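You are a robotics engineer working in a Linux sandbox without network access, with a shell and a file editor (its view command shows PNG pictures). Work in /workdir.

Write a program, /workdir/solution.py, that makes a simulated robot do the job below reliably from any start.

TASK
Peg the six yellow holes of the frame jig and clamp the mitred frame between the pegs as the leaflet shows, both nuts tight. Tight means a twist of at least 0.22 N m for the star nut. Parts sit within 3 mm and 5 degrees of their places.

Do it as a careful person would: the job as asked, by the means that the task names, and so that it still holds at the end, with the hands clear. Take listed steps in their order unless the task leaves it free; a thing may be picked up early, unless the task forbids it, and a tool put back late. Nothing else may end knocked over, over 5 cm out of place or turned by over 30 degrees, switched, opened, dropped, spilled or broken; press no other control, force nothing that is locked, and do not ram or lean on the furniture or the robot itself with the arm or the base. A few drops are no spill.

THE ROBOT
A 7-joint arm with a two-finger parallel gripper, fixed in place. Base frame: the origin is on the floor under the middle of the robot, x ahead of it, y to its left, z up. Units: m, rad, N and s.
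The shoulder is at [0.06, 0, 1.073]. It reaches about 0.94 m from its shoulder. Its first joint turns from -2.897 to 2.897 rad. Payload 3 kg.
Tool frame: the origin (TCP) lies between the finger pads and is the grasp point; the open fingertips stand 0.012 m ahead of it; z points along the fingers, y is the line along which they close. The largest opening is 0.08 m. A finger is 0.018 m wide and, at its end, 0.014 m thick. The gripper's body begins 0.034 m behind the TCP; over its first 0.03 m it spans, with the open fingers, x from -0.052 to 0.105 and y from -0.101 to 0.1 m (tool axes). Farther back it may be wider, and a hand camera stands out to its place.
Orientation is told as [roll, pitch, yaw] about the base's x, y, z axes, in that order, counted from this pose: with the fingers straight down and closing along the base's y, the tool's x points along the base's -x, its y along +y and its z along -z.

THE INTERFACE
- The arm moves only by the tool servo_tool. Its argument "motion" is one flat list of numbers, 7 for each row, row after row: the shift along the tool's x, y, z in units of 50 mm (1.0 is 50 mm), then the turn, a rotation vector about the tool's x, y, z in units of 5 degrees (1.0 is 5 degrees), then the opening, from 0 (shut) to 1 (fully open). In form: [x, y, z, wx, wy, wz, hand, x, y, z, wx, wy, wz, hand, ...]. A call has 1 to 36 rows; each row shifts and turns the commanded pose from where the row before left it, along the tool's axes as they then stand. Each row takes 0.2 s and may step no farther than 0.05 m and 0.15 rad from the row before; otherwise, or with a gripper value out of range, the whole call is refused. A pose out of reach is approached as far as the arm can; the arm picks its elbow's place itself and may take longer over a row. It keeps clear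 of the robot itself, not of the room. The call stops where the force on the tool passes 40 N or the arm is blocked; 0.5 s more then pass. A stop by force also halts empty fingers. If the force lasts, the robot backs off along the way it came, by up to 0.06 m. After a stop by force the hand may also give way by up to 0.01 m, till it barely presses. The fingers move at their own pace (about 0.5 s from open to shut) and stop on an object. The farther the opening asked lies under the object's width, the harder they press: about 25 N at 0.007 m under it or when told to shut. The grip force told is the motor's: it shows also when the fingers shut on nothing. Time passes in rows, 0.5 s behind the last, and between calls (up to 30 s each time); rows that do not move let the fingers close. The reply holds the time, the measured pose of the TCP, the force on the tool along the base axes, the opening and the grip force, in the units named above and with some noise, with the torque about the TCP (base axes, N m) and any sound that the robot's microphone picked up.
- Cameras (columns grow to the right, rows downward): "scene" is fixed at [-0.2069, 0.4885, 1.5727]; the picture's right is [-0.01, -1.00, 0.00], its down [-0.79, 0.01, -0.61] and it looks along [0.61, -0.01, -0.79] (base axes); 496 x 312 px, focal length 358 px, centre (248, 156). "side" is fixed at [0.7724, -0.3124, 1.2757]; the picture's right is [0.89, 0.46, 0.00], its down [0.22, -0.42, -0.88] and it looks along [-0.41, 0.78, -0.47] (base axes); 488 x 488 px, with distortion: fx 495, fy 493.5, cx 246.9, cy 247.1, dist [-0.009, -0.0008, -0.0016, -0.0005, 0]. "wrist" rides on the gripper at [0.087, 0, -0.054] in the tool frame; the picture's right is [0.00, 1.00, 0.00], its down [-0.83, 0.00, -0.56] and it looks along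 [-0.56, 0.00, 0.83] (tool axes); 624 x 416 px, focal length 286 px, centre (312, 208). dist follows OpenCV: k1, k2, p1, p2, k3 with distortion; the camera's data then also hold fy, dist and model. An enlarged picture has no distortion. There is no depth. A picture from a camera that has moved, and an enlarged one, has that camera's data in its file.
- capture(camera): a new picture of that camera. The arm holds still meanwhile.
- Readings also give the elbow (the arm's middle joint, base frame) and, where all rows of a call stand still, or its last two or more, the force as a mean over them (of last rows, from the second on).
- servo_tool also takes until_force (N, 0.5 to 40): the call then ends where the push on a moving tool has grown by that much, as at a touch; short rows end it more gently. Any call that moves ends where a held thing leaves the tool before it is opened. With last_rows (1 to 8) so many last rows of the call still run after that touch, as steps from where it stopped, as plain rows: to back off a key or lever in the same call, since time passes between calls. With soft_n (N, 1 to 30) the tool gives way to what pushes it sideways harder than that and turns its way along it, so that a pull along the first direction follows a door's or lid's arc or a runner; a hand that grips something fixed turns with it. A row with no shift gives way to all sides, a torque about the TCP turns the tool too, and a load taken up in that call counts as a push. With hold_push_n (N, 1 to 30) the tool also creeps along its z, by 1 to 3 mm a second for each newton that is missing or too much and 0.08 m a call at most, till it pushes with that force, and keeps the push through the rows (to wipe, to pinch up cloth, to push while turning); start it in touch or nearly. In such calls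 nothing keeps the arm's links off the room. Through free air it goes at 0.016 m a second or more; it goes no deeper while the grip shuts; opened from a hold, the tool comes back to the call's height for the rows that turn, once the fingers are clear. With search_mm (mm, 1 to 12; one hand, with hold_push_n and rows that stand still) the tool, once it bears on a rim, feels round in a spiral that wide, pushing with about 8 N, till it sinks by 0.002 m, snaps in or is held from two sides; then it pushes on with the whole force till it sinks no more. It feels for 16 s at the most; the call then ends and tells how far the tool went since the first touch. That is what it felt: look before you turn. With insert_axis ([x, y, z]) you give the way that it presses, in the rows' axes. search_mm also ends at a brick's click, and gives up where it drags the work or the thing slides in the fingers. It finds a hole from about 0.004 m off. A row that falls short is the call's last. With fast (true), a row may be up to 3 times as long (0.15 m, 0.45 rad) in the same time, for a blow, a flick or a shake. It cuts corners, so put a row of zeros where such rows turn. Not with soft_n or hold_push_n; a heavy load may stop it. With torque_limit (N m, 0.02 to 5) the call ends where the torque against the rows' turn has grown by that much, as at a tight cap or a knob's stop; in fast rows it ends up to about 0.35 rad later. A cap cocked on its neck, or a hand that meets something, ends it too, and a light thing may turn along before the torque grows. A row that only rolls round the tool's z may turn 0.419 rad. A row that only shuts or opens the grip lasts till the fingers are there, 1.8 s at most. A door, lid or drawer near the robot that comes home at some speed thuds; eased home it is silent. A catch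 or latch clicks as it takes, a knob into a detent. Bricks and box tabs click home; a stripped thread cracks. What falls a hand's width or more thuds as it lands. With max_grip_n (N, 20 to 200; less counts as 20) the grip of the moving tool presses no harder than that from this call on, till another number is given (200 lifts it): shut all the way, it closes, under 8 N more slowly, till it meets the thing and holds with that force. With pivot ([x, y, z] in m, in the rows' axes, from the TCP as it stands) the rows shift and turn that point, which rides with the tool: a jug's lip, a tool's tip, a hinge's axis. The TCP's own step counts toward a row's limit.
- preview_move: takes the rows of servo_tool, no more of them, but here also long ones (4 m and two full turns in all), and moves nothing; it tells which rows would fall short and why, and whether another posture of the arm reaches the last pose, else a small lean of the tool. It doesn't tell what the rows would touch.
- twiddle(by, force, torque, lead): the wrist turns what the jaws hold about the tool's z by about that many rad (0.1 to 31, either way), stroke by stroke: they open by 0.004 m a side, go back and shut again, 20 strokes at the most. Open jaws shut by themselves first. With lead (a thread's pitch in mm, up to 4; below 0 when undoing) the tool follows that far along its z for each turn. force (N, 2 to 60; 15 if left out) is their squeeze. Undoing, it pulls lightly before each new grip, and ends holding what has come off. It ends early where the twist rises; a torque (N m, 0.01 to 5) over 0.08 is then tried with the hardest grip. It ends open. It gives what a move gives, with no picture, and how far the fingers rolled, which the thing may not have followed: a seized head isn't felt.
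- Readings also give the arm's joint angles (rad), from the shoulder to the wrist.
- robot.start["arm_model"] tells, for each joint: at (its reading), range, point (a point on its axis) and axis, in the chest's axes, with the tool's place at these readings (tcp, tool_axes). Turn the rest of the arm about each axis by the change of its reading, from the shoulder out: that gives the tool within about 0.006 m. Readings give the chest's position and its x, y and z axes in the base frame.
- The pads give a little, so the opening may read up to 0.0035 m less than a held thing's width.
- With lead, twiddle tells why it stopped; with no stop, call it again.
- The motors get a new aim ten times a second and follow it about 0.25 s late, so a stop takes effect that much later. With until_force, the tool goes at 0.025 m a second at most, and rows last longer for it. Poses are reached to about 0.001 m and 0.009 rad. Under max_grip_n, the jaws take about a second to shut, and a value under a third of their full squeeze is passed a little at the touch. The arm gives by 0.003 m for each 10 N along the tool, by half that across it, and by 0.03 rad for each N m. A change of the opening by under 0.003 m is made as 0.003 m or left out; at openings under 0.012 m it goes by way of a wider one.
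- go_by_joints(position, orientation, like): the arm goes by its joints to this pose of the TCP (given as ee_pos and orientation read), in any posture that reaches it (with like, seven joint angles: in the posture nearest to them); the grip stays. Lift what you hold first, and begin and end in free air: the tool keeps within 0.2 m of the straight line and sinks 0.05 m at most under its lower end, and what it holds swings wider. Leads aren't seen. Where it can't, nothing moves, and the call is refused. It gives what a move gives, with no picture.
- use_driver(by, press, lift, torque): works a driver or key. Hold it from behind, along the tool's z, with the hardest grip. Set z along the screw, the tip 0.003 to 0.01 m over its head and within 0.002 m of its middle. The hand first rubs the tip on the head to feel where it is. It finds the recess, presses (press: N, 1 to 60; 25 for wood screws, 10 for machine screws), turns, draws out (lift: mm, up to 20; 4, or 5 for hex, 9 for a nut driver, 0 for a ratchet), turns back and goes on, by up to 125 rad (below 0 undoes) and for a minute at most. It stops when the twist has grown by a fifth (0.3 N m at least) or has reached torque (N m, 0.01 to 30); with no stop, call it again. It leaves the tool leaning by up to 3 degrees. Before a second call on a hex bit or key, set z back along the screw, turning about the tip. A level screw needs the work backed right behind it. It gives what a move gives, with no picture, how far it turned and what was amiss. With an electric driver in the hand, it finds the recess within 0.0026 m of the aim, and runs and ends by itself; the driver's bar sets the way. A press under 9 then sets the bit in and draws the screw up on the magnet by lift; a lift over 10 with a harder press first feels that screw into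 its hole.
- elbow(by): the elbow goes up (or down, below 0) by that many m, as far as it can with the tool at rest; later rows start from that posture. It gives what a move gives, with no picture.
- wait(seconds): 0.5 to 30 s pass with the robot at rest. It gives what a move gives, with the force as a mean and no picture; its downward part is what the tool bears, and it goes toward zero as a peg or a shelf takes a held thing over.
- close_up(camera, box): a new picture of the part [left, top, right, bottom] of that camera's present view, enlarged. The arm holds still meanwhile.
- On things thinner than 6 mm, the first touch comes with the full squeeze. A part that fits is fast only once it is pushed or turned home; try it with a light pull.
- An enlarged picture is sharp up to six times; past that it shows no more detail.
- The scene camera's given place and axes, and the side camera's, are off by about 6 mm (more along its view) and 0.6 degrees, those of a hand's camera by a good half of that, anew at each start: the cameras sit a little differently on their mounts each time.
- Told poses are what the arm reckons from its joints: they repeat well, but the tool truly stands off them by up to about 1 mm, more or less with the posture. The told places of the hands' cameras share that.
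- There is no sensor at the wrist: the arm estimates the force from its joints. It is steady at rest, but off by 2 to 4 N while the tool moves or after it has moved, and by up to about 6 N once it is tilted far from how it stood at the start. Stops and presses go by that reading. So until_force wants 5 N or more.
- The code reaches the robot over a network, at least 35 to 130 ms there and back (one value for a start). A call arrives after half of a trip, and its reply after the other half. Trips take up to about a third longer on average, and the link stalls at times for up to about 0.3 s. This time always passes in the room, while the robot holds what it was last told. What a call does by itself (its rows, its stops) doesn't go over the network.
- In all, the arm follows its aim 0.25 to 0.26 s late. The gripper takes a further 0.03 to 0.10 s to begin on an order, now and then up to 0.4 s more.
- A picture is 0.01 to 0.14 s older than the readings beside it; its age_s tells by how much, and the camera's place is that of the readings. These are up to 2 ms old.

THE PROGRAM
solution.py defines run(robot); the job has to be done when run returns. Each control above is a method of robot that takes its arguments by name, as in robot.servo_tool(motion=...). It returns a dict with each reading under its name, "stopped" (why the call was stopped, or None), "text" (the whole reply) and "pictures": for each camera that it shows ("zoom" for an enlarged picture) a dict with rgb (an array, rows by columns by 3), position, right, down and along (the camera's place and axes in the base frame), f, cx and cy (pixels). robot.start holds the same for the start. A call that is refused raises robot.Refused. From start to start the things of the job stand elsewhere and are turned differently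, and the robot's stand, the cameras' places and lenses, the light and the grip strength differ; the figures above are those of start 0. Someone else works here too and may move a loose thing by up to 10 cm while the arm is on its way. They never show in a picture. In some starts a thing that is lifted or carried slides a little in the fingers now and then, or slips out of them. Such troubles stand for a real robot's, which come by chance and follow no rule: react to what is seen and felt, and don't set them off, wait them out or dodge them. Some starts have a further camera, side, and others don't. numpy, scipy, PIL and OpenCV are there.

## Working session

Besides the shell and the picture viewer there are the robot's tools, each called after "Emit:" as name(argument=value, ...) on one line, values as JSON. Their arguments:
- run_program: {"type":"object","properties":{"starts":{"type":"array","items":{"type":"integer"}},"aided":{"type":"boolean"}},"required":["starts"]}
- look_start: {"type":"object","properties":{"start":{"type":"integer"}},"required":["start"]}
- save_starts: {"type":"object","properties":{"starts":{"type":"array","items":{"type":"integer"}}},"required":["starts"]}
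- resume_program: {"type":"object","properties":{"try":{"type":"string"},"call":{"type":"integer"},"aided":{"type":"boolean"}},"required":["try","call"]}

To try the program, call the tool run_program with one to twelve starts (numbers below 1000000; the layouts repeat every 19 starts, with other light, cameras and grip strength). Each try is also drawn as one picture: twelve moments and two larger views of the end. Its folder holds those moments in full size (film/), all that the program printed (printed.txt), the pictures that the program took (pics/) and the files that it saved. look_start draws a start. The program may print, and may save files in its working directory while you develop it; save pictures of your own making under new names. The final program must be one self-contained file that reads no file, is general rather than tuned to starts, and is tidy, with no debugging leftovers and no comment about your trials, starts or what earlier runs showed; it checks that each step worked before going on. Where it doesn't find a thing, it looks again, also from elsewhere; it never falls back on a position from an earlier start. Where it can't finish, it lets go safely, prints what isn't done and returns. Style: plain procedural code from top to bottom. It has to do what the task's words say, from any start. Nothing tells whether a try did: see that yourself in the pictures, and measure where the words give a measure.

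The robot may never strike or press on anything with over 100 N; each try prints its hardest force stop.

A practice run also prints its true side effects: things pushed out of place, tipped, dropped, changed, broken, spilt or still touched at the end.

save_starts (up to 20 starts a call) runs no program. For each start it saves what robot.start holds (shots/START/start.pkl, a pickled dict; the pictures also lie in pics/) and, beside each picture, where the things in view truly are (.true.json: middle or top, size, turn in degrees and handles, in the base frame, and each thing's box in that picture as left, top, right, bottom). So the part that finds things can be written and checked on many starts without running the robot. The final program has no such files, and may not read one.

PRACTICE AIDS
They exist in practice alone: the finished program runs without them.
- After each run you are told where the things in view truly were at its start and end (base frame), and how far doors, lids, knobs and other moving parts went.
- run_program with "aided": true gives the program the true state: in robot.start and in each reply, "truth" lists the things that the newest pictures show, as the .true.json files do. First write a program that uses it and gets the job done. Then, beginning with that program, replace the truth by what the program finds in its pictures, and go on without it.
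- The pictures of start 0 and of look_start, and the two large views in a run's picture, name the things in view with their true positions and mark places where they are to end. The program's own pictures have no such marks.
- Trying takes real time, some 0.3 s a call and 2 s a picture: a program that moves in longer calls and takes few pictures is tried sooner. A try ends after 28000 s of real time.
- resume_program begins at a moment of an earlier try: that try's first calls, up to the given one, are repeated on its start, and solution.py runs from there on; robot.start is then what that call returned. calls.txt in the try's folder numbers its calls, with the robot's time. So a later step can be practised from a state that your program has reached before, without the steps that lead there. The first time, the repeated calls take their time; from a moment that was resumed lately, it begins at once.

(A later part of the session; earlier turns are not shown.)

```bash
cd /workdir && cat src/h_plan.py src/h_stray.py
```

```text
# ---------------------------------------------------------------- room for the hand
# Heights on the map count from the top of the jig's plate.

def learn_rack():
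    """The pegs' rack, as a bar under the row of pegs."""
    row = np.array([part["frame"][:3, 3] for part in world["parts"] if part["kind"] == "peg"])
    if len(row) >= 2:
        along = np.linalg.svd(row[:, :2] - row[:, :2].mean(0))[2][0]
        bar = level_frame(*row[:, :2].mean(0), world["jig"][2, 3] - PLATE_HEIGHT, math.atan2(along[1], along[0]))
        ends = apply(inverse(bar), row)[:, 0]
        world["rack"] = apply(bar, box_corners((ends.min() - 0.024, ends.max() + 0.024), (-0.02, 0.02), (0, RACK_HEIGHT)))


def learn_clutter(views):
    """The bench, the leaflets that lean back at its rear, and how high other things can stand at most.

    A thing can reach up to where some view sees the bare bench behind it.
    """
    grid, solids, states, kernel = cells(), known_solids() + rack_solids(), [], np.ones((3, 3), np.uint8)
    for view in views:
        warmth, _, brightness = (tints(view) - world["wood"]).transpose(2, 0, 1)
        dark_wood = cv2.morphologyEx(((warmth > 0.1) & (brightness < -0.5)).astype(np.uint8), cv2.MORPH_OPEN, np.ones((11, 11)))
        odd = (colour_map(view, "grey") > 0.5) | (dark_wood > 0)
        states.append(np.where(covered(view, solids, 4), 2, odd * (1 - 0.1 * (brightness > 0.3))).astype(np.float32))

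    def state_at(height):
        points = apply(world["jig"], grid + [0, 0, height - PLATE_HEIGHT])
        return np.min([sample(state, project(view, points), 2) for view, state in zip(views, states)], 0)

    def things(state, where):
        return cv2.morphologyEx(((state > 0.5) & (state < 1.01) & where).astype(np.uint8), cv2.MORPH_OPEN, kernel) > 0

    ground = state_at(0)
    wood = cv2.morphologyEx((ground < 0.3).astype(np.uint8), cv2.MORPH_OPEN, kernel, iterations=5)
    bench = fill(np.zeros_like(wood), np.argwhere(wood)[:, ::-1].astype(float))
    blobs, count = ndimage.label(things(ground, grid[..., 1] > PLATE_HALF[1]))
    leaflets, clutter = np.zeros((2, *ground.shape), np.float32)
    for blob in (blobs == label for label in range(1, count + 1)):
        if blob.sum() * CELL ** 2 > 0.006 and (ground[blob] < 0.95).mean() > 0.4:
            leaflets = np.maximum(leaflets, np.minimum(np.maximum.accumulate(blob, axis=0).cumsum(0) * CELL * LEAFLET_SLOPE, 0.27))
    standing = things(ground, ((bench > 0) | (grid[..., 1] > 0)) & (leaflets == 0))
    for height in np.arange(0.01, 0.27, 0.01):
        clutter[standing] = height
        state = state_at(height)
        standing &= state > 0.5
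        if height < LOW_THINGS:
            standing |= things(state, grown(np.uint8(leaflets > 0), 16) + grown(1 - bench, 6) == 0)
    world.update(bench=bench, leaflets=leaflets, clutter=clutter)


def height_maps(without=None):
    """Fine maps of what stands about.

    They hold the heights of known things with a narrow and a wide margin, those of the clutter's foot and top,
    and how far the bare ground reaches round each cell.
    """
    size = tuple(np.round((MAP_HIGH - MAP_LOW) / FINE_CELL).astype(int))
    known, clutter = [cv2.warpAffine(world[name].astype(np.float32), np.eye(2, 3) * CELL / FINE_CELL, size) - PLATE_HEIGHT
                      for name in ("leaflets", "clutter")]
    bench = cv2.resize(world["bench"], size, interpolation=cv2.INTER_NEAREST) > 0
    before_bench = (bench.cumsum(0) == 0) & bench.any(0)
    known[before_bench] = clutter[before_bench] = -0.2
    solids = np.full_like(known, -1)
    for solid in sorted([*known_solids(without), *rack_solids()], key=lambda solid: solid[:, 2].max()):
        fill(solids, to_map(solid) * CELL / FINE_CELL, solid[:, 2].max() - world["jig"][2, 3])
    known, clutter = np.maximum(known, solids), grown(clutter, 3)
    bare = bench & (np.maximum(known, clutter) < 0.002 - PLATE_HEIGHT)
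    return dict(narrow=grown(known, 1), wide=grown(known, 6), foot=np.minimum(clutter, LOW_THINGS - PLATE_HEIGHT), top=clutter,
                ground=cv2.distanceTransform(bare.astype(np.uint8), cv2.DIST_L2, 5) * FINE_CELL)


def map_cells(points):
    limit = np.round((MAP_HIGH - MAP_LOW) / FINE_CELL) - 1
    return tuple(np.clip(to_map(points) * CELL / FINE_CELL, 0, limit).round().astype(int).T[::-1])


def room_round(points, maps):
    return maps["ground"][map_cells(points)].min()


def gaps(points, maps):
    """How high the lowest of these points is over each of the maps."""
    under, heights = map_cells(points), points[:, 2] - world["jig"][2, 3]
    return {name: (heights - maps[name][under]).min() for name in ("narrow", "wide", "foot", "top")}


def hand_body():
    shell = box_surface((-0.021, 0.021), (-0.102, 0.102), (-0.105, -0.034), 0.006)
    shell[:, 0] *= np.interp(shell[:, 2], [-0.075, -0.034], [1.55, 1])
    wrist = [circle(0.055, z, 24) for z in np.arange(-0.26, -0.1, 0.015)]
    return np.concatenate([shell, *wrist, box_surface((0.07, 0.105), (-0.02, 0.02), (-0.07, -0.036), 0.007),
                           box_surface((-0.052, 0.07), (-0.02, 0.02), (-0.09, -0.06), 0.008)])


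HAND_BODY = hand_body()
FINGER = box_surface((-0.009, 0.009), (0, 0.014), (-0.034, 0.012), 0.0045)
FINGER[:, :2] *= np.c_[np.interp(FINGER[:, 2], [-0.022, -0.005], [1.17, 1]), np.interp(FINGER[:, 2], [-0.022, -0.005], [1.85, 1])]


def hand_points(opening):
    finger = FINGER + [0, opening / 2, 0]
    return np.concatenate([HAND_BODY, finger, finger * [1, -1, 1]])


def crowding(points, maps):
    """A cost for points of the hand or of its load being here; infinite where they would hit a known thing."""
    gap = gaps(points, maps)
    if gap["narrow"] < 0.0015:
        return math.inf
    return 0.7 * (gap["wide"] < 0) + 3 * (gap["foot"] < 0) + 0.4 * (gap["top"] < 0) + 25 * max(0, -gap["top"])


def pose_cost(tool, opening, maps):
    pose = tool_pose(tool)
    if not (reachable(pose) and reachable(raised(pose, HOVER))):
        return math.inf
    knocks = sum(np.linalg.norm((pose - other)[:2]) < 0.012 and np.linalg.norm((pose - other)[3:]) < 0.25 for other in world["knocks"])
    strain = 0.3 * (spare_reach(pose) < 0.02) + 0.2 * (spare_roll(pose) < 0.4) + 8 * max(0, 0.15 - spare_bend(pose)) ** 2
    return crowding(apply(tool, hand_points(opening)), maps) + strain + 2 * knocks


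# ---------------------------------------------------------------- choosing grips
# A grip is the tool's frame in the frame of the part.

def seat_frames(kind):
    """The places of this kind of part in the jig's frame."""
    if kind == "peg":
        return [level_frame(x, y, 0.008, 0) for x, y in YELLOW_HOLES]
    if kind == "long tube":
        return [level_frame(0, -0.052, 0.01, 0), level_frame(0, 0.052, 0.01, math.pi)]
    if kind == "short tube":
        return [level_frame(0.077, 0, 0.01, math.pi / 2), level_frame(-0.077, 0, 0.01, -math.pi / 2)]
    return [level_frame(x, y, 0.028 if kind == "bridge" else 0.047, math.pi / 2) for x, y in STUDS]


def spins(kind):
    """The turns about its upright axis that leave a part looking the same."""
    count = {"peg": 24, "nut": 6, "bridge": 2}.get(kind, 1)
    return [level_frame(0, 0, 0, 2 * math.pi * k / count) for k in range(count)]


def seated(kind):
    return [part for part in world["parts"] if part["kind"] == kind and part["seat"] is not None]


def free_seats(kind):
    return sorted(set(range(SHAPES[kind]["count"])) - {part["seat"] for part in seated(kind)})


def fingertip_drop(pitch):
    return 0.012 * math.cos(pitch) + 0.009 * abs(math.sin(pitch))


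def upright(part):
    return part["frame"][2, 2] > 0.8


def footing(part):
    """The frame, in the part's own, from which it is gripped.

    Its z is that of the face that looks up; for a fallen round part it is level, with its x towards the part's top.
    """
    matrix = part["frame"]
    if part["kind"] not in ROUND:
        quarters = round(math.atan2(matrix[2, 1], matrix[2, 2]) / (math.pi / 2))
        return nudge([0, 0, 0, -quarters * math.pi / 2, 0, 0])
    if upright(part):
        return np.eye(4)
    along = matrix[:3, 2 if matrix[2, 2] > -0.95 else 0]
    return inverse(matrix) @ level_frame(*matrix[:3, 3], math.atan2(along[1], along[0]))


def grip_width(kind, grip):
    return np.ptp(SHAPES[kind]["points"] @ grip[:3, 1])


def grips(part):
    """All ways to hold a part, each with its cost and whether it serves to seat the part or to set it upright."""
    kind, shape = part["kind"], SHAPES[part["kind"]]
    base = footing(part)
    heights = apply(inverse(base), shape["points"])[:, 2]
    steps = round(shape["span"] / 0.004)
    shifts, usual, shallowest = np.arange(-steps, steps + 1) * 0.004, heights.max() - GRIP_DEPTH[kind], heights.max() + 0.002
    turns = spins(kind if kind in ROUND and abs(base[2, 2]) > 0.95 else "bridge")
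    if kind == "nut" and part.get("astray") and len(turns) > 2:
        turns = spins("peg")
    if kind in ROUND and not upright(part):
        along = (shape["height"] / 2 - GRIP_DEPTH[kind]) * base[2, :3]
        shifts, usual = [along[0]], max(along[2], heights.max() - 0.026)
        shallowest = usual + 0.007
        if kind == "peg" and part.get("astray"):
            shifts += [along[0] - 0.012, along[0] - 0.006, along[0] + 0.006, along[0] + 0.011]
    depths = 1 if kind in ROUND and not part.get("astray") else 2
    for shift, turn, pitch, shallow in itertools.product(shifts, turns, PITCHES, range(depths)):
        height = max(shallowest if shallow else usual, heights.min() + fingertip_drop(pitch) + 0.003)
        grip = base @ frame([shift, 0, height]) @ turn @ tool_frame([0, 0, 0, 0, pitch, 0])
        cost = (shift / 0.025) ** 2 + (pitch / 0.35) ** 2 + 0.1 * abs(pitch) + 0.9 * shallow
        if upright(part):
            end_unseen = apply(inverse(grip), shape["points"])[:, 0].max() > CAMERA_PLACE[0] + 0.01
            serves = abs(shift) <= SEATING_SHIFT[kind] and abs(pitch) <= SEATING_PITCH[kind] and not (shallow and kind in ROUND)
            yield grip, cost + 0.5 * end_unseen, serves
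        elif kind in ROUND:
            serves = pitch > 0.75 and (base @ turn)[2, 0] > -0.1 and shift == shifts[0] and not shallow
            yield grip, 2 - 2 * pitch if serves else 1 + abs(pitch) + 50 * abs(shift - shifts[0]) + 0.5 * shallow, serves
        else:
            serves = -shift * turn[0, 0] > 0.034 and pitch <= 0
            yield grip, 50 * abs(abs(shift) - 0.044) + 2 * abs(pitch + 0.25) + shallow if serves else cost, serves


def seats_at_once(part):
    """Tells whether a part can go from where it lies to its seat in one grip."""
    return upright(part) or part["kind"] == "peg" and part["frame"][2, 2] > -0.3


def widest_opening(width, tool, maps):
    """The opening with which to come down round a part of this width, and the cost of that."""
    return min((pose_cost(tool, width + play, maps) + cost, width + play) for play, cost in ((0.016, 0), (0.010, 0.3), (0.005, 0.9)))[::-1]


def best_seat(kind, grip, maps):
    """The cost, the number and the frame (in the jig's) of the best free seat for a part that is held so."""
    options = []
    for seat in free_seats(kind)[:1 if kind == "peg" else None]:
        for spin in spins(kind)[::2 if kind == "peg" else 1]:
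            place = seat_frames(kind)[seat] @ spin
            tool = world["jig"] @ place @ grip
            swing = abs(tool_pose(tool)[5] - arm["aim"][5])
            options.append((pose_cost(tool, SHAPES[kind]["width"] + RELEASE_PLAY, maps) + 0.03 * swing, seat, place))
    return min(options, key=lambda option: option[0])


def best_grip(part, maps, serving):
    """The cost, the grip and the opening of the best way to pick a part up, if need be of those that serve."""
    best = math.inf, None, None
    for grip, cost, serves in sorted(grips(part), key=lambda option: option[1]):
        if cost >= best[0]:
            break
        if serves or not serving:
            tool = part["frame"] @ grip
            opening, extra = widest_opening(grip_width(part["kind"], grip), tool, maps)
            roll, _, yaw = tool_pose(tool)[3:]
            cost += extra + 3 * roll ** 2 + 0.03 * abs(yaw - arm["aim"][5])
            if serving and seats_at_once(part) and cost < best[0]:
                cost += best_seat(part["kind"], grip, maps)[0]
            if cost < best[0]:
                best = cost, grip, opening
    return best


def rolling_frames(part, grip, maps):
    """The frames through which a long part is rolled from its side, with the held end out over the bench's edge.

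    The last is the one in which it then lies flat. Gives None if there is no room.
    """
    kind, shift, options = part["kind"], grip[0, 3], []
    points, opening = SHAPES[kind]["points"], grip_width(kind, grip) + 0.02
    for x, slant, way, out in itertools.product(np.arange(-0.3, 0.31, 0.025), (0, 0.3, -0.3, 0.55, -0.55), (1, -1), (0.015, 0.021)):
        edge = MAP_LOW[1] + CELL * world["bench"][:, round((x - MAP_LOW[0]) / CELL)].argmax()
        level = world["jig"] @ level_frame(x, edge - out, 0, slant - math.copysign(math.pi / 2, shift)) @ frame([-shift, 0, 0])
        frames = [level @ resting_frame(kind, turned([way * roll, 0, 0]) @ lie_of(part)) for roll in (*ROLLS, math.pi / 2)]
        frames[-1] = right_way_up(frames[-1])
        borne = abs(shift) * math.cos(slant) - out
        if borne > 0.013 and spare_roll(tool_pose(frames[0] @ grip)) > 1.4:
            tools = [frames[0] @ grip, frames[3] @ grip, frames[-2] @ grip, frames[-2] @ grip @ frame([0, 0, -0.035])]
            hand = apply(tools[-1], HAND_BODY)
            over_stand = hand[np.linalg.norm(hand[:, :2], axis=1) < STAND_RADIUS, 2] < frames[0][2, 3] + 0.02
            if not over_stand.any() and crowding(apply(frames[-1], points) + [0, 0, 0.003], maps) < 0.1:
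                cost = max(pose_cost(tool, opening, maps) for tool in tools) - 30 * min(borne, 0.025)
                options.append((cost + 0.5 * np.linalg.norm((frames[0] - part["frame"])[:3, 3]), frames))
    options = [(cost + best_grip(dict(kind=kind, frame=frames[-1]), maps, True)[0], frames)
               for cost, frames in sorted(options, key=lambda option: option[0])[:10] if cost < 3]
    return min(options, key=lambda option: option[0], default=(0, None))[1]


def right_way_up(matrix):
    """The upright frame of a long part that lies flat; upside down it looks the same."""
    return matrix if matrix[2, 2] > -0.5 else matrix @ nudge([0, 0, 0, 0, math.pi, 0])


def lie_of(part):
    """How a part is to be turned to rest on the bench with the same side up as now."""
    return footing(part)[:3, :3].T


def resting_spots(kind, rest, maps, near):
    """Frames on the bare bench for a part, the roomy ones first and of these the nearest."""
    options = []
    for x, y in itertools.product(np.arange(-0.4, 0.41, 0.025), np.arange(-0.2, 0.21, 0.025)):
        if room_round(apply(world["jig"], [[x, y, 0]]), maps) > 0.02:
            for yaw in np.arange(8) * math.pi / 4:
                matrix = world["jig"] @ level_frame(x, y, 0, yaw) @ rest
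                room = room_round(apply(matrix, SHAPES[kind]["points"]), maps)
                if room > 0.01:
                    options.append((np.linalg.norm(matrix[:2, 3] - near[:2]) - 12 * min(room, 0.035), matrix))
    return [matrix for _, matrix in sorted(options, key=lambda option: option[0])]


def drag_way(part, tool, maps, arrived):
    """The shifts, step by step, by which the tool can slide a part to where it has arrived, or None."""
    body = apply(part["frame"], SHAPES[part["kind"]]["points"])
    axes = turned([0, 0, heading(part["frame"])])[:, :2] * 0.01
    queue, done = [(0, [(0, 0)], room_round(body, maps))], {(0, 0)}
    while queue:
        cost, way, room = heapq.heappop(queue)
        if len(way) > 2 and room > 0.008 and all(arrived(frame(axes @ cell) @ part["frame"]) for cell in way[-2:]):
            return [axes @ cell for cell in way]
        for step in itertools.product((-1, 0, 1), repeat=2):
            cell = way[-1][0] + step[0], way[-1][1] + step[1]
            if cell not in done and math.hypot(*cell) < 35:
                done.add(cell)
                new_room = room_round(body + axes @ cell, maps)
                if new_room >= min(room, 0.005):
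                    extra = pose_cost(frame(axes @ cell) @ tool, DRAG_OPENING, maps) + 0.02 / (new_room + 0.002)
                    if extra < math.inf:
                        heapq.heappush(queue, (cost + math.hypot(*step) * (1 + extra), way + [cell], new_room))
    return None


def best_drag(part, maps):
    """The tool's frames for sliding a long part by its top to where it can be gripped, or None."""
    kind = part["kind"]
    top = level_frame(*part["frame"][:2, 3], top_of(kind, part["frame"])[:, 2].max(), heading(part["frame"]))
    presses = [top @ tool_frame([0, 0, fingertip_drop(pitch), 0, pitch, yaw])
               for pitch in (0, 0.3, -0.2, 0.5) for yaw in (math.pi / 2, -math.pi / 2)]
    presses = [tool for tool in presses if pose_cost(tool, DRAG_OPENING, maps) < 3]
    plain = sorted(grips(part), key=lambda option: option[1])
    for choice, limit in (([grip for grip, _, fit in plain if fit][:12], 0.5), ([grip for grip, _, _ in plain[::7]], 1.1)):
        for tool in presses[:3] if choice else []:
            way = drag_way(part, tool, maps, lambda matrix: any(
                pose_cost(matrix @ grip, SHAPES[kind]["width"] + 0.016, maps) < limit for grip in choice))
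            if way:
                return [frame(shift) @ tool for shift in way]
    return None


# ---------------------------------------------------------------- finding a part that has fallen on other things

def edge_nearness(view):
    """For each of twelve directions, how near each pixel is to an edge that runs that way."""
    if "nearness" not in view:
        image = cv2.GaussianBlur(edge_image(view), (0, 0), 0.9)
        light = image[..., :1] + 0.02
        across, down = [np.int16(cv2.Sobel(image, -1, *order) / light * 500) for order in ((1, 0), (0, 1))]
        edges = cv2.Canny(across, down, 160, 320, L2gradient=True) > 0
        angle = np.angle(((down - 1j * across) ** 2).sum(2)) / 2
        hidden, maps = covered(view, []) > 0, []
        for direction in np.arange(12) * math.pi / 12:
            distance = cv2.distanceTransform(np.uint8(~edges | (np.abs(wrap(angle - direction, math.pi)) > 0.3)), cv2.DIST_L2, 3)
            maps.append(np.where(hidden, 0.4, np.exp(-(distance / 3) ** 2)))
        view["nearness"] = np.array(maps, np.float32)
    return view["nearness"]


def edge_match(view, kind, rotation, places):
    """How well the edges of a part so turned would lie on those in the view, at each of these places."""
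    matrix = frame(places.mean(0), rotation)
    edges = edges_of(kind)(view, matrix)
    edges = edges[np.linspace(0, len(edges) - 1, 30).astype(int)]
    ways = project(view, apply(matrix, edges[:, :3] + 1e-4 * edges[:, 3:6])) - project(view, apply(matrix, edges[:, :3]))
    directions = np.round(np.angle(ways @ [1, 1j]) * 12 / math.pi).astype(int) % 12
    local = np.float32(apply(inverse(view["camera"]), places))[:, None] + np.float32(edges[:, :3] @ rotation.T @ view["camera"][:3, :3])
    nearness = edge_nearness(view)
    columns, rows = [np.clip(local[..., k] / local[..., 2] * view["f"] + view["centre"][k] + 0.5, 0, size - 1).astype(int)
                     for k, size in enumerate(nearness.shape[:0:-1])]
    return nearness[directions, rows, columns].mean(1)


def ground_map(without=None):
    """The heights of the known things on which a part can come to rest, with the plate's holes."""
    heights = np.full(np.round((MAP_HIGH - MAP_LOW) / FINE_CELL).astype(int)[::-1], -PLATE_HEIGHT, np.float32)
    solids = [*known_solids(without), *rack_solids()]
    holes = [apply(world["jig"], circle(HOLE_RADIUS, -0.02, 16, hole)) for hole in np.r_[PLAIN_HOLES, YELLOW_HOLES]]
    for solid in [solids[0], *holes, *sorted(solids[1:], key=lambda solid: solid[:, 2].max())]:
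        fill(heights, to_map(solid) * CELL / FINE_CELL, solid[:, 2].max() - world["jig"][2, 3])
    return cv2.erode(heights, cv2.getStructuringElement(cv2.MORPH_ELLIPSE, (5, 5)))


def fallen_poses(kind, point):
    """The ways in which a part can rest round a point: rotations, each with the places where it can be turned so."""
    steps = np.arange(-120, 121, 3)
    row, column = [int(index[0]) + 220 for index in map_cells(point[None])]
    ground = np.pad(ground_map(), 220, "edge")
    level = np.dstack(np.meshgrid(column + steps - 220, row + steps - 220)) * FINE_CELL + MAP_LOW
    points = SHAPES[kind]["points"]
    points = points[np.unique(np.round(points / [0.007 if kind in ROUND else 0.01, 0.008, 0.008]), axis=0, return_index=True)[1]]

    def resting(rotation):
        return np.max([ground[row + round(y / FINE_CELL) - 120:, column + round(x / FINE_CELL) - 120:][:241:3, :241:3] - z
                       for x, y, z in points @ rotation.T], 0)

    def places(heights, where):
        return apply(world["jig"], np.dstack([level, heights])[where])

    if kind in ROUND:
        for tilt in np.radians(np.arange(0, 181, 15)):
            for yaw in np.linspace(0, 2 * math.pi, max(1, round(20 * math.sin(tilt))), endpoint=False):
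                rotation = turned([0, 0, yaw]) @ turned([0, tilt, 0])
                heights = resting(rotation)
                yield world["jig"][:3, :3] @ rotation, places(heights, heights < 0.07)
        return
    for yaw in np.radians(np.arange(0, 180, 4)):
        rotations = [turned([0, 0, yaw]) @ turned([0, tilt, 0]) for tilt in np.radians(np.arange(-55, 56, 5))]
        heights = np.array([resting(rotation) for rotation in rotations])
        for rotation, height, lowest in zip(rotations, heights, heights < heights.min(0) + 0.001):
            for quarters in range(2 if kind == "bridge" else 4) if lowest.any() else ():
                yield world["jig"][:3, :3] @ rotation @ turned([quarters * math.pi / 2, 0, 0]), places(height, lowest)


def squared(kind, matrix):
    """The frame of a long part without its roll, which the pictures tell badly and the closing fingers take out."""
    face = matrix @ footing(dict(kind=kind, frame=matrix)) @ frame([0, 0, SHAPES[kind]["height"] / 2])
    return right_way_up(face @ nudge([0, 0, 0, -math.atan2(face[2, 1], face[2, 2]), 0, 0]) @ inverse(face) @ matrix)


def judge_fallen(views, kind, guess, ground):
    """Fit a part that may lie any way. Gives how well the views and its resting bear it out, from 0 to 1, and its frame."""
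    def over_ground(points):
        return points[:, 2] - world["jig"][2, 3] - ground[map_cells(points)]

    def in_sight(view, points):
        way = view["camera"][:3, 3] - points
        steps = points + way / way[:, 2:] * np.arange(0.004, 0.09, 0.004)[:, None, None]
        return (over_ground(steps.reshape(-1, 3)) > 0).reshape(-1, len(points)).all(0)

    about, spread = guess, [0.005] * 3 + [0.2, 0.2, 1e-6 if kind == "peg" else 0.2]
    if len(views) == 1:
        about, spread = frame(guess[:3, 3]), [0.002, 0.002, 0.0001, 1e-6, 1e-6, 1e-6]
    matrix, support, samples = fit_part(views, kind, guess, about, spread, (6, 3, 2), in_sight=in_sight)
    if kind not in ROUND:
        support = (2 * support + fit_part(views, kind, matrix, matrix, [1e-6] * 6, (2,), lengthwise=0, in_sight=in_sight)[1]) / 3
    heights, core = [over_ground(apply(matrix, SHAPES[kind]["points"] * scale)) for scale in (1, 0.55)]
    afloat, buried = np.clip(40 * (heights.min() - 0.002), 0, 0.15), ((heights < -0.004) | (core < -0.004)).mean() > 0.5
    return support * min(1, samples / 50) - afloat - buried, matrix if kind in ROUND else squared(kind, matrix)


def fallen_sighting(views, kind, point):
    """The merit and the frame of the likeliest way in which a missing part of this kind rests near a point."""
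    guesses, tried, ground, found = [], [], ground_map(), []
    for rotation, places in fallen_poses(kind, point):
        scores = np.zeros(len(places))
        for view, keep in zip(views, (1500, 300, 60, 20, 8)):
            scores = scores + edge_match(view, kind, rotation, places)
            best = np.argsort(-scores)[:keep]
            scores, places = scores[best], places[best]
        guesses += [(score, frame(place, rotation)) for score, place in zip(scores[:8], places)]
    for _, guess in sorted(guesses, key=lambda entry: -entry[0]):
        if len(tried) < 25 and all(displacement(kind, guess, other) > 0.008 for other in tried):
            tried.append(guess)
    seats = [world["jig"] @ seat_frames(kind)[seat] for seat in free_seats(kind)]
    if kind == "bridge":
        seats = [seat @ level_frame(0, 0, 0, turn) for seat in seats for turn in np.arange(-0.6, 0.61, 0.1)]
    for guess in tried + [frame([0, 0, THREAD_RUN * (kind == "nut")]) @ seat for seat in seats]:
        merit, matrix = judge_fallen(views, kind, guess, ground)
        in_clutter = np.mean(sample(world["clutter"], to_map(apply(matrix, SHAPES[kind]["points"]))) > 0.015)
        found.append((merit - distrust(matrix) - 0.25 * in_clutter, matrix))
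    return max(found, key=lambda entry: entry[0])
```

View /workdir/runs/049_start37/film.png

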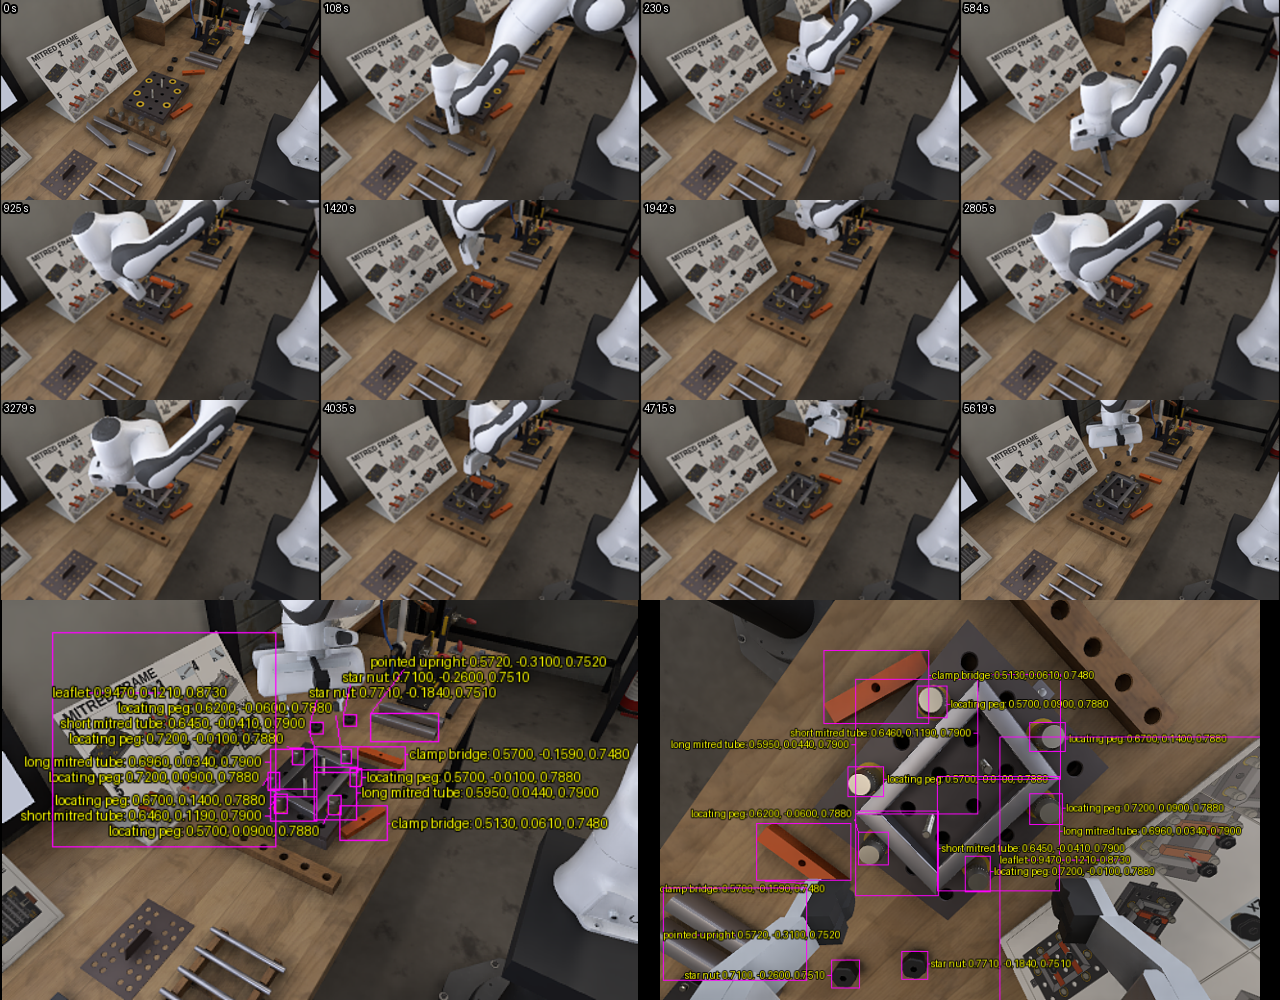

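```bash
cd /workdir && cat src/i_look.py
```

```text
# ---------------------------------------------------------------- going about the bench

def forget(part):
    world["parts"] = [other for other in world["parts"] if other is not part]


def give_up_on(part):
    """Forget a part that was not as it seemed, and trust later sightings at its place less."""
    world["doubts"].append(part["frame"][:3, 3])
    forget(part)


def check_hold():
    part = arm["held"]
    if part and arm["opening"] < grip_width(part["kind"], part["grip"]) - 0.008:
        arm["held"] = None
        forget(part)
        raise Trouble(f"the {part['kind']} slipped out of the fingers")


def go(*goals, **options):
    """A move that must not meet anything."""
    arrived = move(*goals, **options)
    if not arrived and not arm["reply"]["stopped"] and np.linalg.norm((arm["pose"] - goals[-1])[:3]) < 0.02:
        arrived = move(goals[-1], rest=1)
    if not arrived:
        move(rest=2)
    check_hold()
    if not arrived:
        world["knocks"].append(np.array(goals[-1]))
        raise Trouble("the arm did not get through")


def way_cost(way, points, maps):
    cost = 0
    for start, goal in zip(way, way[1:]):
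        count = math.ceil(max(np.linalg.norm((goal - start)[:3]) / 0.015, np.linalg.norm((goal - start)[3:]) / 0.12))
        for pose in np.linspace(start, goal, count + 1)[:-1]:
            gap = gaps(apply(tool_frame(pose), points), maps)
            cost += 60 * max(0, 0.014 - gap["wide"]) + 6 * max(0, 0.005 - gap["top"])
            cost += (spare_reach(pose) < 0.004) + 0.2 * max(0, 0.35 - spare_bend(pose))
    return cost


def right_the_arm():
    """As the arm works its elbow drifts sideways, and it may wind itself round the shoulder or the wrist. Undo that."""
    robot, (_, lift, lean, _, twist, *_) = arm["robot"], arm["reply"]["joint angles"]
    if abs(math.sin(lift) * math.sin(lean)) > ELBOW_LEAN and abs(twist) < WOUND_UP:
        note(robot.elbow(by=0.2))
    if np.abs(arm["reply"]["joint angles"])[[2, 4]].max() > WOUND_UP:
        place = apply(world["jig"], [0, -0.04, 0.22])
        pose, hinge = np.r_[place, 0, 0, azimuth(place)], level_frame(*arm["shoulder"], azimuth(arm["aim"]))
        swing = max(0, place[2] - 0.05 - arm["aim"][2]) / np.linalg.norm((arm["aim"][:3] - arm["shoulder"])[:2])
        move(tool_pose(hinge @ nudge([0, 0, 0, 0, -0.85 * swing, 0]) @ inverse(hinge) @ tool_frame(arm["aim"]), arm["aim"][5]))
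        if abs(twist) < WOUND_UP:
            move(pose)
            note(robot.elbow(by=0.2))
        with contextlib.suppress(robot.Refused):
            note(robot.go_by_joints(position=place.tolist(), orientation=pose[3:].tolist(),
                                    like=[azimuth(place), 0, 0, 2, 0, 1, 0]))
        arm["aim"] = arm["pose"].copy()
    check_hold()


def travel(goal, hand=None):
    """Go to a pose over what stands on the bench: as low as is safe, and drawn back from the leaflet if need be."""
    right_the_arm()
    start, maps, part = arm["aim"], height_maps(), arm["held"]
    points = hand_points(max(arm["opening"], hand or 0))
    if part:
        points = np.r_[points, apply(inverse(part["grip"]), SHAPES[part["kind"]]["points"] - [0, 0, 0.006])]
    best = math.inf, None
    for height, pull in itertools.product((0, 0.06, 0.075, 0.09, 0.105, 0.13, 0.17, 0.23), (0, 0.06, 0.14)):
        ends = [at_height(pose, max(pose[2], world["jig"][2, 3] + height)) for pose in (start, goal)]
        back = np.r_[-pull * world["jig"][:3, 1], 0, 0, 0]
        way = [ends[0], ends[0] + back, ends[1] + back, ends[1]] if pull else ends
        cost = 2 * (height + pull)
        if cost < best[0]:
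            best = min(best, (cost + way_cost(way, points, maps), way), key=lambda option: option[0])
    way = [*best[1], goal]
    corners = [pose for before, pose in zip([start, *way], way) if np.abs(pose - before).max() > 1e-4] or [goal]
    go(*np.repeat(corners, 2, axis=0), hand=hand)


# ---------------------------------------------------------------- looking about

def first_sight():
    """A rough frame of the jig: from the first pictures, or else from views round the robot."""
    views = [view_of(picture, camera == "wrist") for camera, picture in arm["robot"].start["pictures"].items()]
    start = arm["aim"].copy()
    for swing in (0, 0.45, 0.9, 0.2, -0.45, -0.9, None):
        jig, rings = max(map(jig_from_rings, views), key=lambda sight: sight[1])
        if rings >= 4:
            return jig
        if swing is not None:
            bearing = azimuth(start) + swing
            place = arm["shoulder"][:2] + 0.45 * np.array([math.cos(bearing), math.sin(bearing)])
            go(np.r_[place, start[2], 0, 0, bearing], rest=1)
            views = [capture(), capture("scene")]
    raise Trouble("the jig is nowhere to be seen")


def survey_views(jig, aside, carry):
    """Pictures of the jig and of the bench round it; aside turns each view by that angle."""
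    views = []
    for x, y, distance, turn, pitch in SURVEY:
        pose = viewpoint(apply(jig, [x, y, -0.03]), distance, heading(jig) + math.pi / 2 + turn + aside,
                         np.arange(pitch, -0.4, -0.1))
        if pose is not None:
            carry(pose, hand=FULL_OPENING)
            views.append(capture())
    return views


def survey():
    """Find the jig, the true seat of the hand camera, the parts, and what else stands about."""
    def straight(pose, hand):
        go(pose, hand=hand, rest=1)

    jig, seen = first_sight(), []
    for aside in (0, 0.15, -0.15):
        if len(seen) < 3:
            views = survey_views(jig, aside, straight)
            seen += jig_traces(views, jig)
    if len(seen) < 3:
        raise Trouble("the jig does not show clearly in the hand camera")
    jig, arm["mount"] = calibrate(seen, jig)
    for view in views:
        view["camera"] = view["told"] @ arm["mount"]
    world.update(jig=jig, parts=[])
    learn_wood(views)
    find_parts(views, 0.8, False)
    for aside, least in ((0.3, 0.77), (-0.3, 0.68)):
        if any(map(missing, SHAPES)):
            views = survey_views(jig, aside, straight)
            review(views, least, False)
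    learn_rack()
    learn_clutter(views)


def confirm(part, views, within=0.02):
    """Bring the frame of a resting part up to date. Tells whether the views show it within this way of where it was."""
    if part["astray"]:
        merit, matrix = judge_fallen(views, part["kind"], part["frame"], ground_map(part))
    else:
        merit, matrix = judge(views, part["kind"], part["frame"], known_solids(part), (8, 4, 2))
    there = merit > (FAINT if part["astray"] else LIKELY) and np.linalg.norm((matrix - part["frame"])[:3, 3]) < within
    if there:
        part["frame"] = matrix
    return there


def review(views, least=LIKELY, toppled=True):
    """Forget the loose parts that are not where they were, and find the missing ones."""
    for part in world["parts"]:
        near = views_of(views, part["frame"]) if part["seat"] is None else []
        if near and likeness(near, part["kind"], part["frame"], known_solids(part))[1] > 0.6 and not confirm(part, near):
            forget(part)
    find_parts(views, least, toppled)


def views_round(point, distance, count):
    """Pictures of a place from up to this many sides."""
    maps, options, views = height_maps(), [], []
    for turn in (0, 0.9, -0.9, 1.6, -1.6):
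        pose = viewpoint(point, distance, azimuth(point) + turn, np.arange(0.35, -0.4, -0.1))
        if pose is not None:
            options.append((crowding(apply(tool_frame(raised(pose, -0.02)), hand_points(FULL_OPENING)), maps) + 0.1 * abs(turn), pose))
    for cost, pose in sorted(options, key=lambda option: option[0])[:count]:
        if cost < 2:
            travel(pose, FULL_OPENING)
            views.append(capture())
    return views


def adopt(sighted, least):
    """Add to the known parts the best of these sightings that have this merit, as far as their kind is missing."""
    for merit, part in sorted(sighted, key=lambda entry: -entry[0]):
        if merit > least and missing(part["kind"]) and not any(
                np.linalg.norm((part["frame"] - other["frame"])[:3, 3]) < 0.012 for other in world["parts"]):
            world["parts"].append(part)


def look_for_fallen(point, sighted):
    """Look at a place from all sides for missing parts. Clear sightings are adopted, the others kept in the list."""
    views = views_round(np.r_[point[:2], world["jig"][2, 3] - 0.01], 0.27, 5) if any(map(missing, SHAPES)) else []
    for kind in filter(missing, SHAPES) if len(views) > 1 else ():
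        merit, matrix = fallen_sighting(views, kind, point[:3])
        sighted.append((merit, dict(kind=kind, frame=matrix, seat=None, astray=True)))
        adopt(sighted, CLEAR)


def look_again(point):
    """Look over the bench near a point. While a part is missing, look on top of things too, and farther, and less strictly."""
    views, sighted = views_round(np.r_[point[:2], world["jig"][2, 3] - 0.03], 0.3, 3), []
    review(views, SURE)
    look_for_fallen(point, sighted)
    find_parts(views, LIKELY, True)
    for aside, least, x in ((0, 0.8, 0), (-0.3, LIKELY, -0.2), (0.3, LIKELY, 0.2)):
        if any(map(missing, SHAPES)):
            review(survey_views(world["jig"], aside, travel), least)
            look_for_fallen(apply(world["jig"], [x, 0, 0]), sighted)
            adopt([entry for entry in sighted if entry[1]["kind"] in ROUND], 0.62)
    adopt(sighted, FAINT + 0.05)


def look_at_hold(part):
    """See how the part sits in the fingers. Gives the jig's frame as the same picture shows it."""
    view, kind = capture(), part["kind"]
    expected, tube = view["tool"] @ inverse(part["grip"]), kind.endswith("tube")

    def fit(start, spread, lengthwise=1.0):
        about = view["tool"] @ nudge(start)
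        matrix, support, _ = fit_part([view], kind, about @ inverse(part["grip"]), about, spread, (7, 4, 2), (), lengthwise)
        ends = end_support([view], kind, matrix, ()) if tube else None
        return support if ends is None else (2 * support + ends) / 3, matrix

    def slid(x, z, pitch):
        merit, matrix = fit([x, 0, z, 0, pitch, 0], [0.003, 0.0004, 0.003, 0.003, 0.05, 0.003])
        return merit - 3 * displacement(kind, matrix, expected), matrix

    merit, matrix = fit(np.zeros(6), [0.0012, 0.0004, 0.0008, 0.003, 0.01, 0.003], 0.005 if tube else 1)
    merit = slid(0, 0, 0)[0] if tube else merit
    if merit < 0.75:
        starts = itertools.product((0, -0.006, 0.006, -0.012, 0.012), (0, 0.006), (0, -0.12, 0.12, -0.25, 0.25))
        best, moved = max(itertools.starmap(slid, starts), key=lambda entry: entry[0])
        if best > max(merit + 0.08, 0.6):
            matrix = moved
    part["grip"] = inverse(matrix) @ view["tool"]
    return jig_in(view, solids_of(kind, matrix))


def jig_in(view, solids):
    """The jig's frame as one picture shows it; it differs a little with the arm's posture."""
    spread = [0.001] * 3 + [0.002] * 3
    jig, support, samples = fit_shape([view], world["jig"], jig_edges, spread, (5, 3, 2), known_solids()[2:] + solids)
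    return jig if support * samples > 25 else world["jig"]


def displacement(kind, one, other):
    """How far the farthest point of a part lies from itself in two frames."""
    points = SHAPES[kind]["points"]
    return np.linalg.norm(apply(one, points) - apply(other, points), axis=1).max()
```

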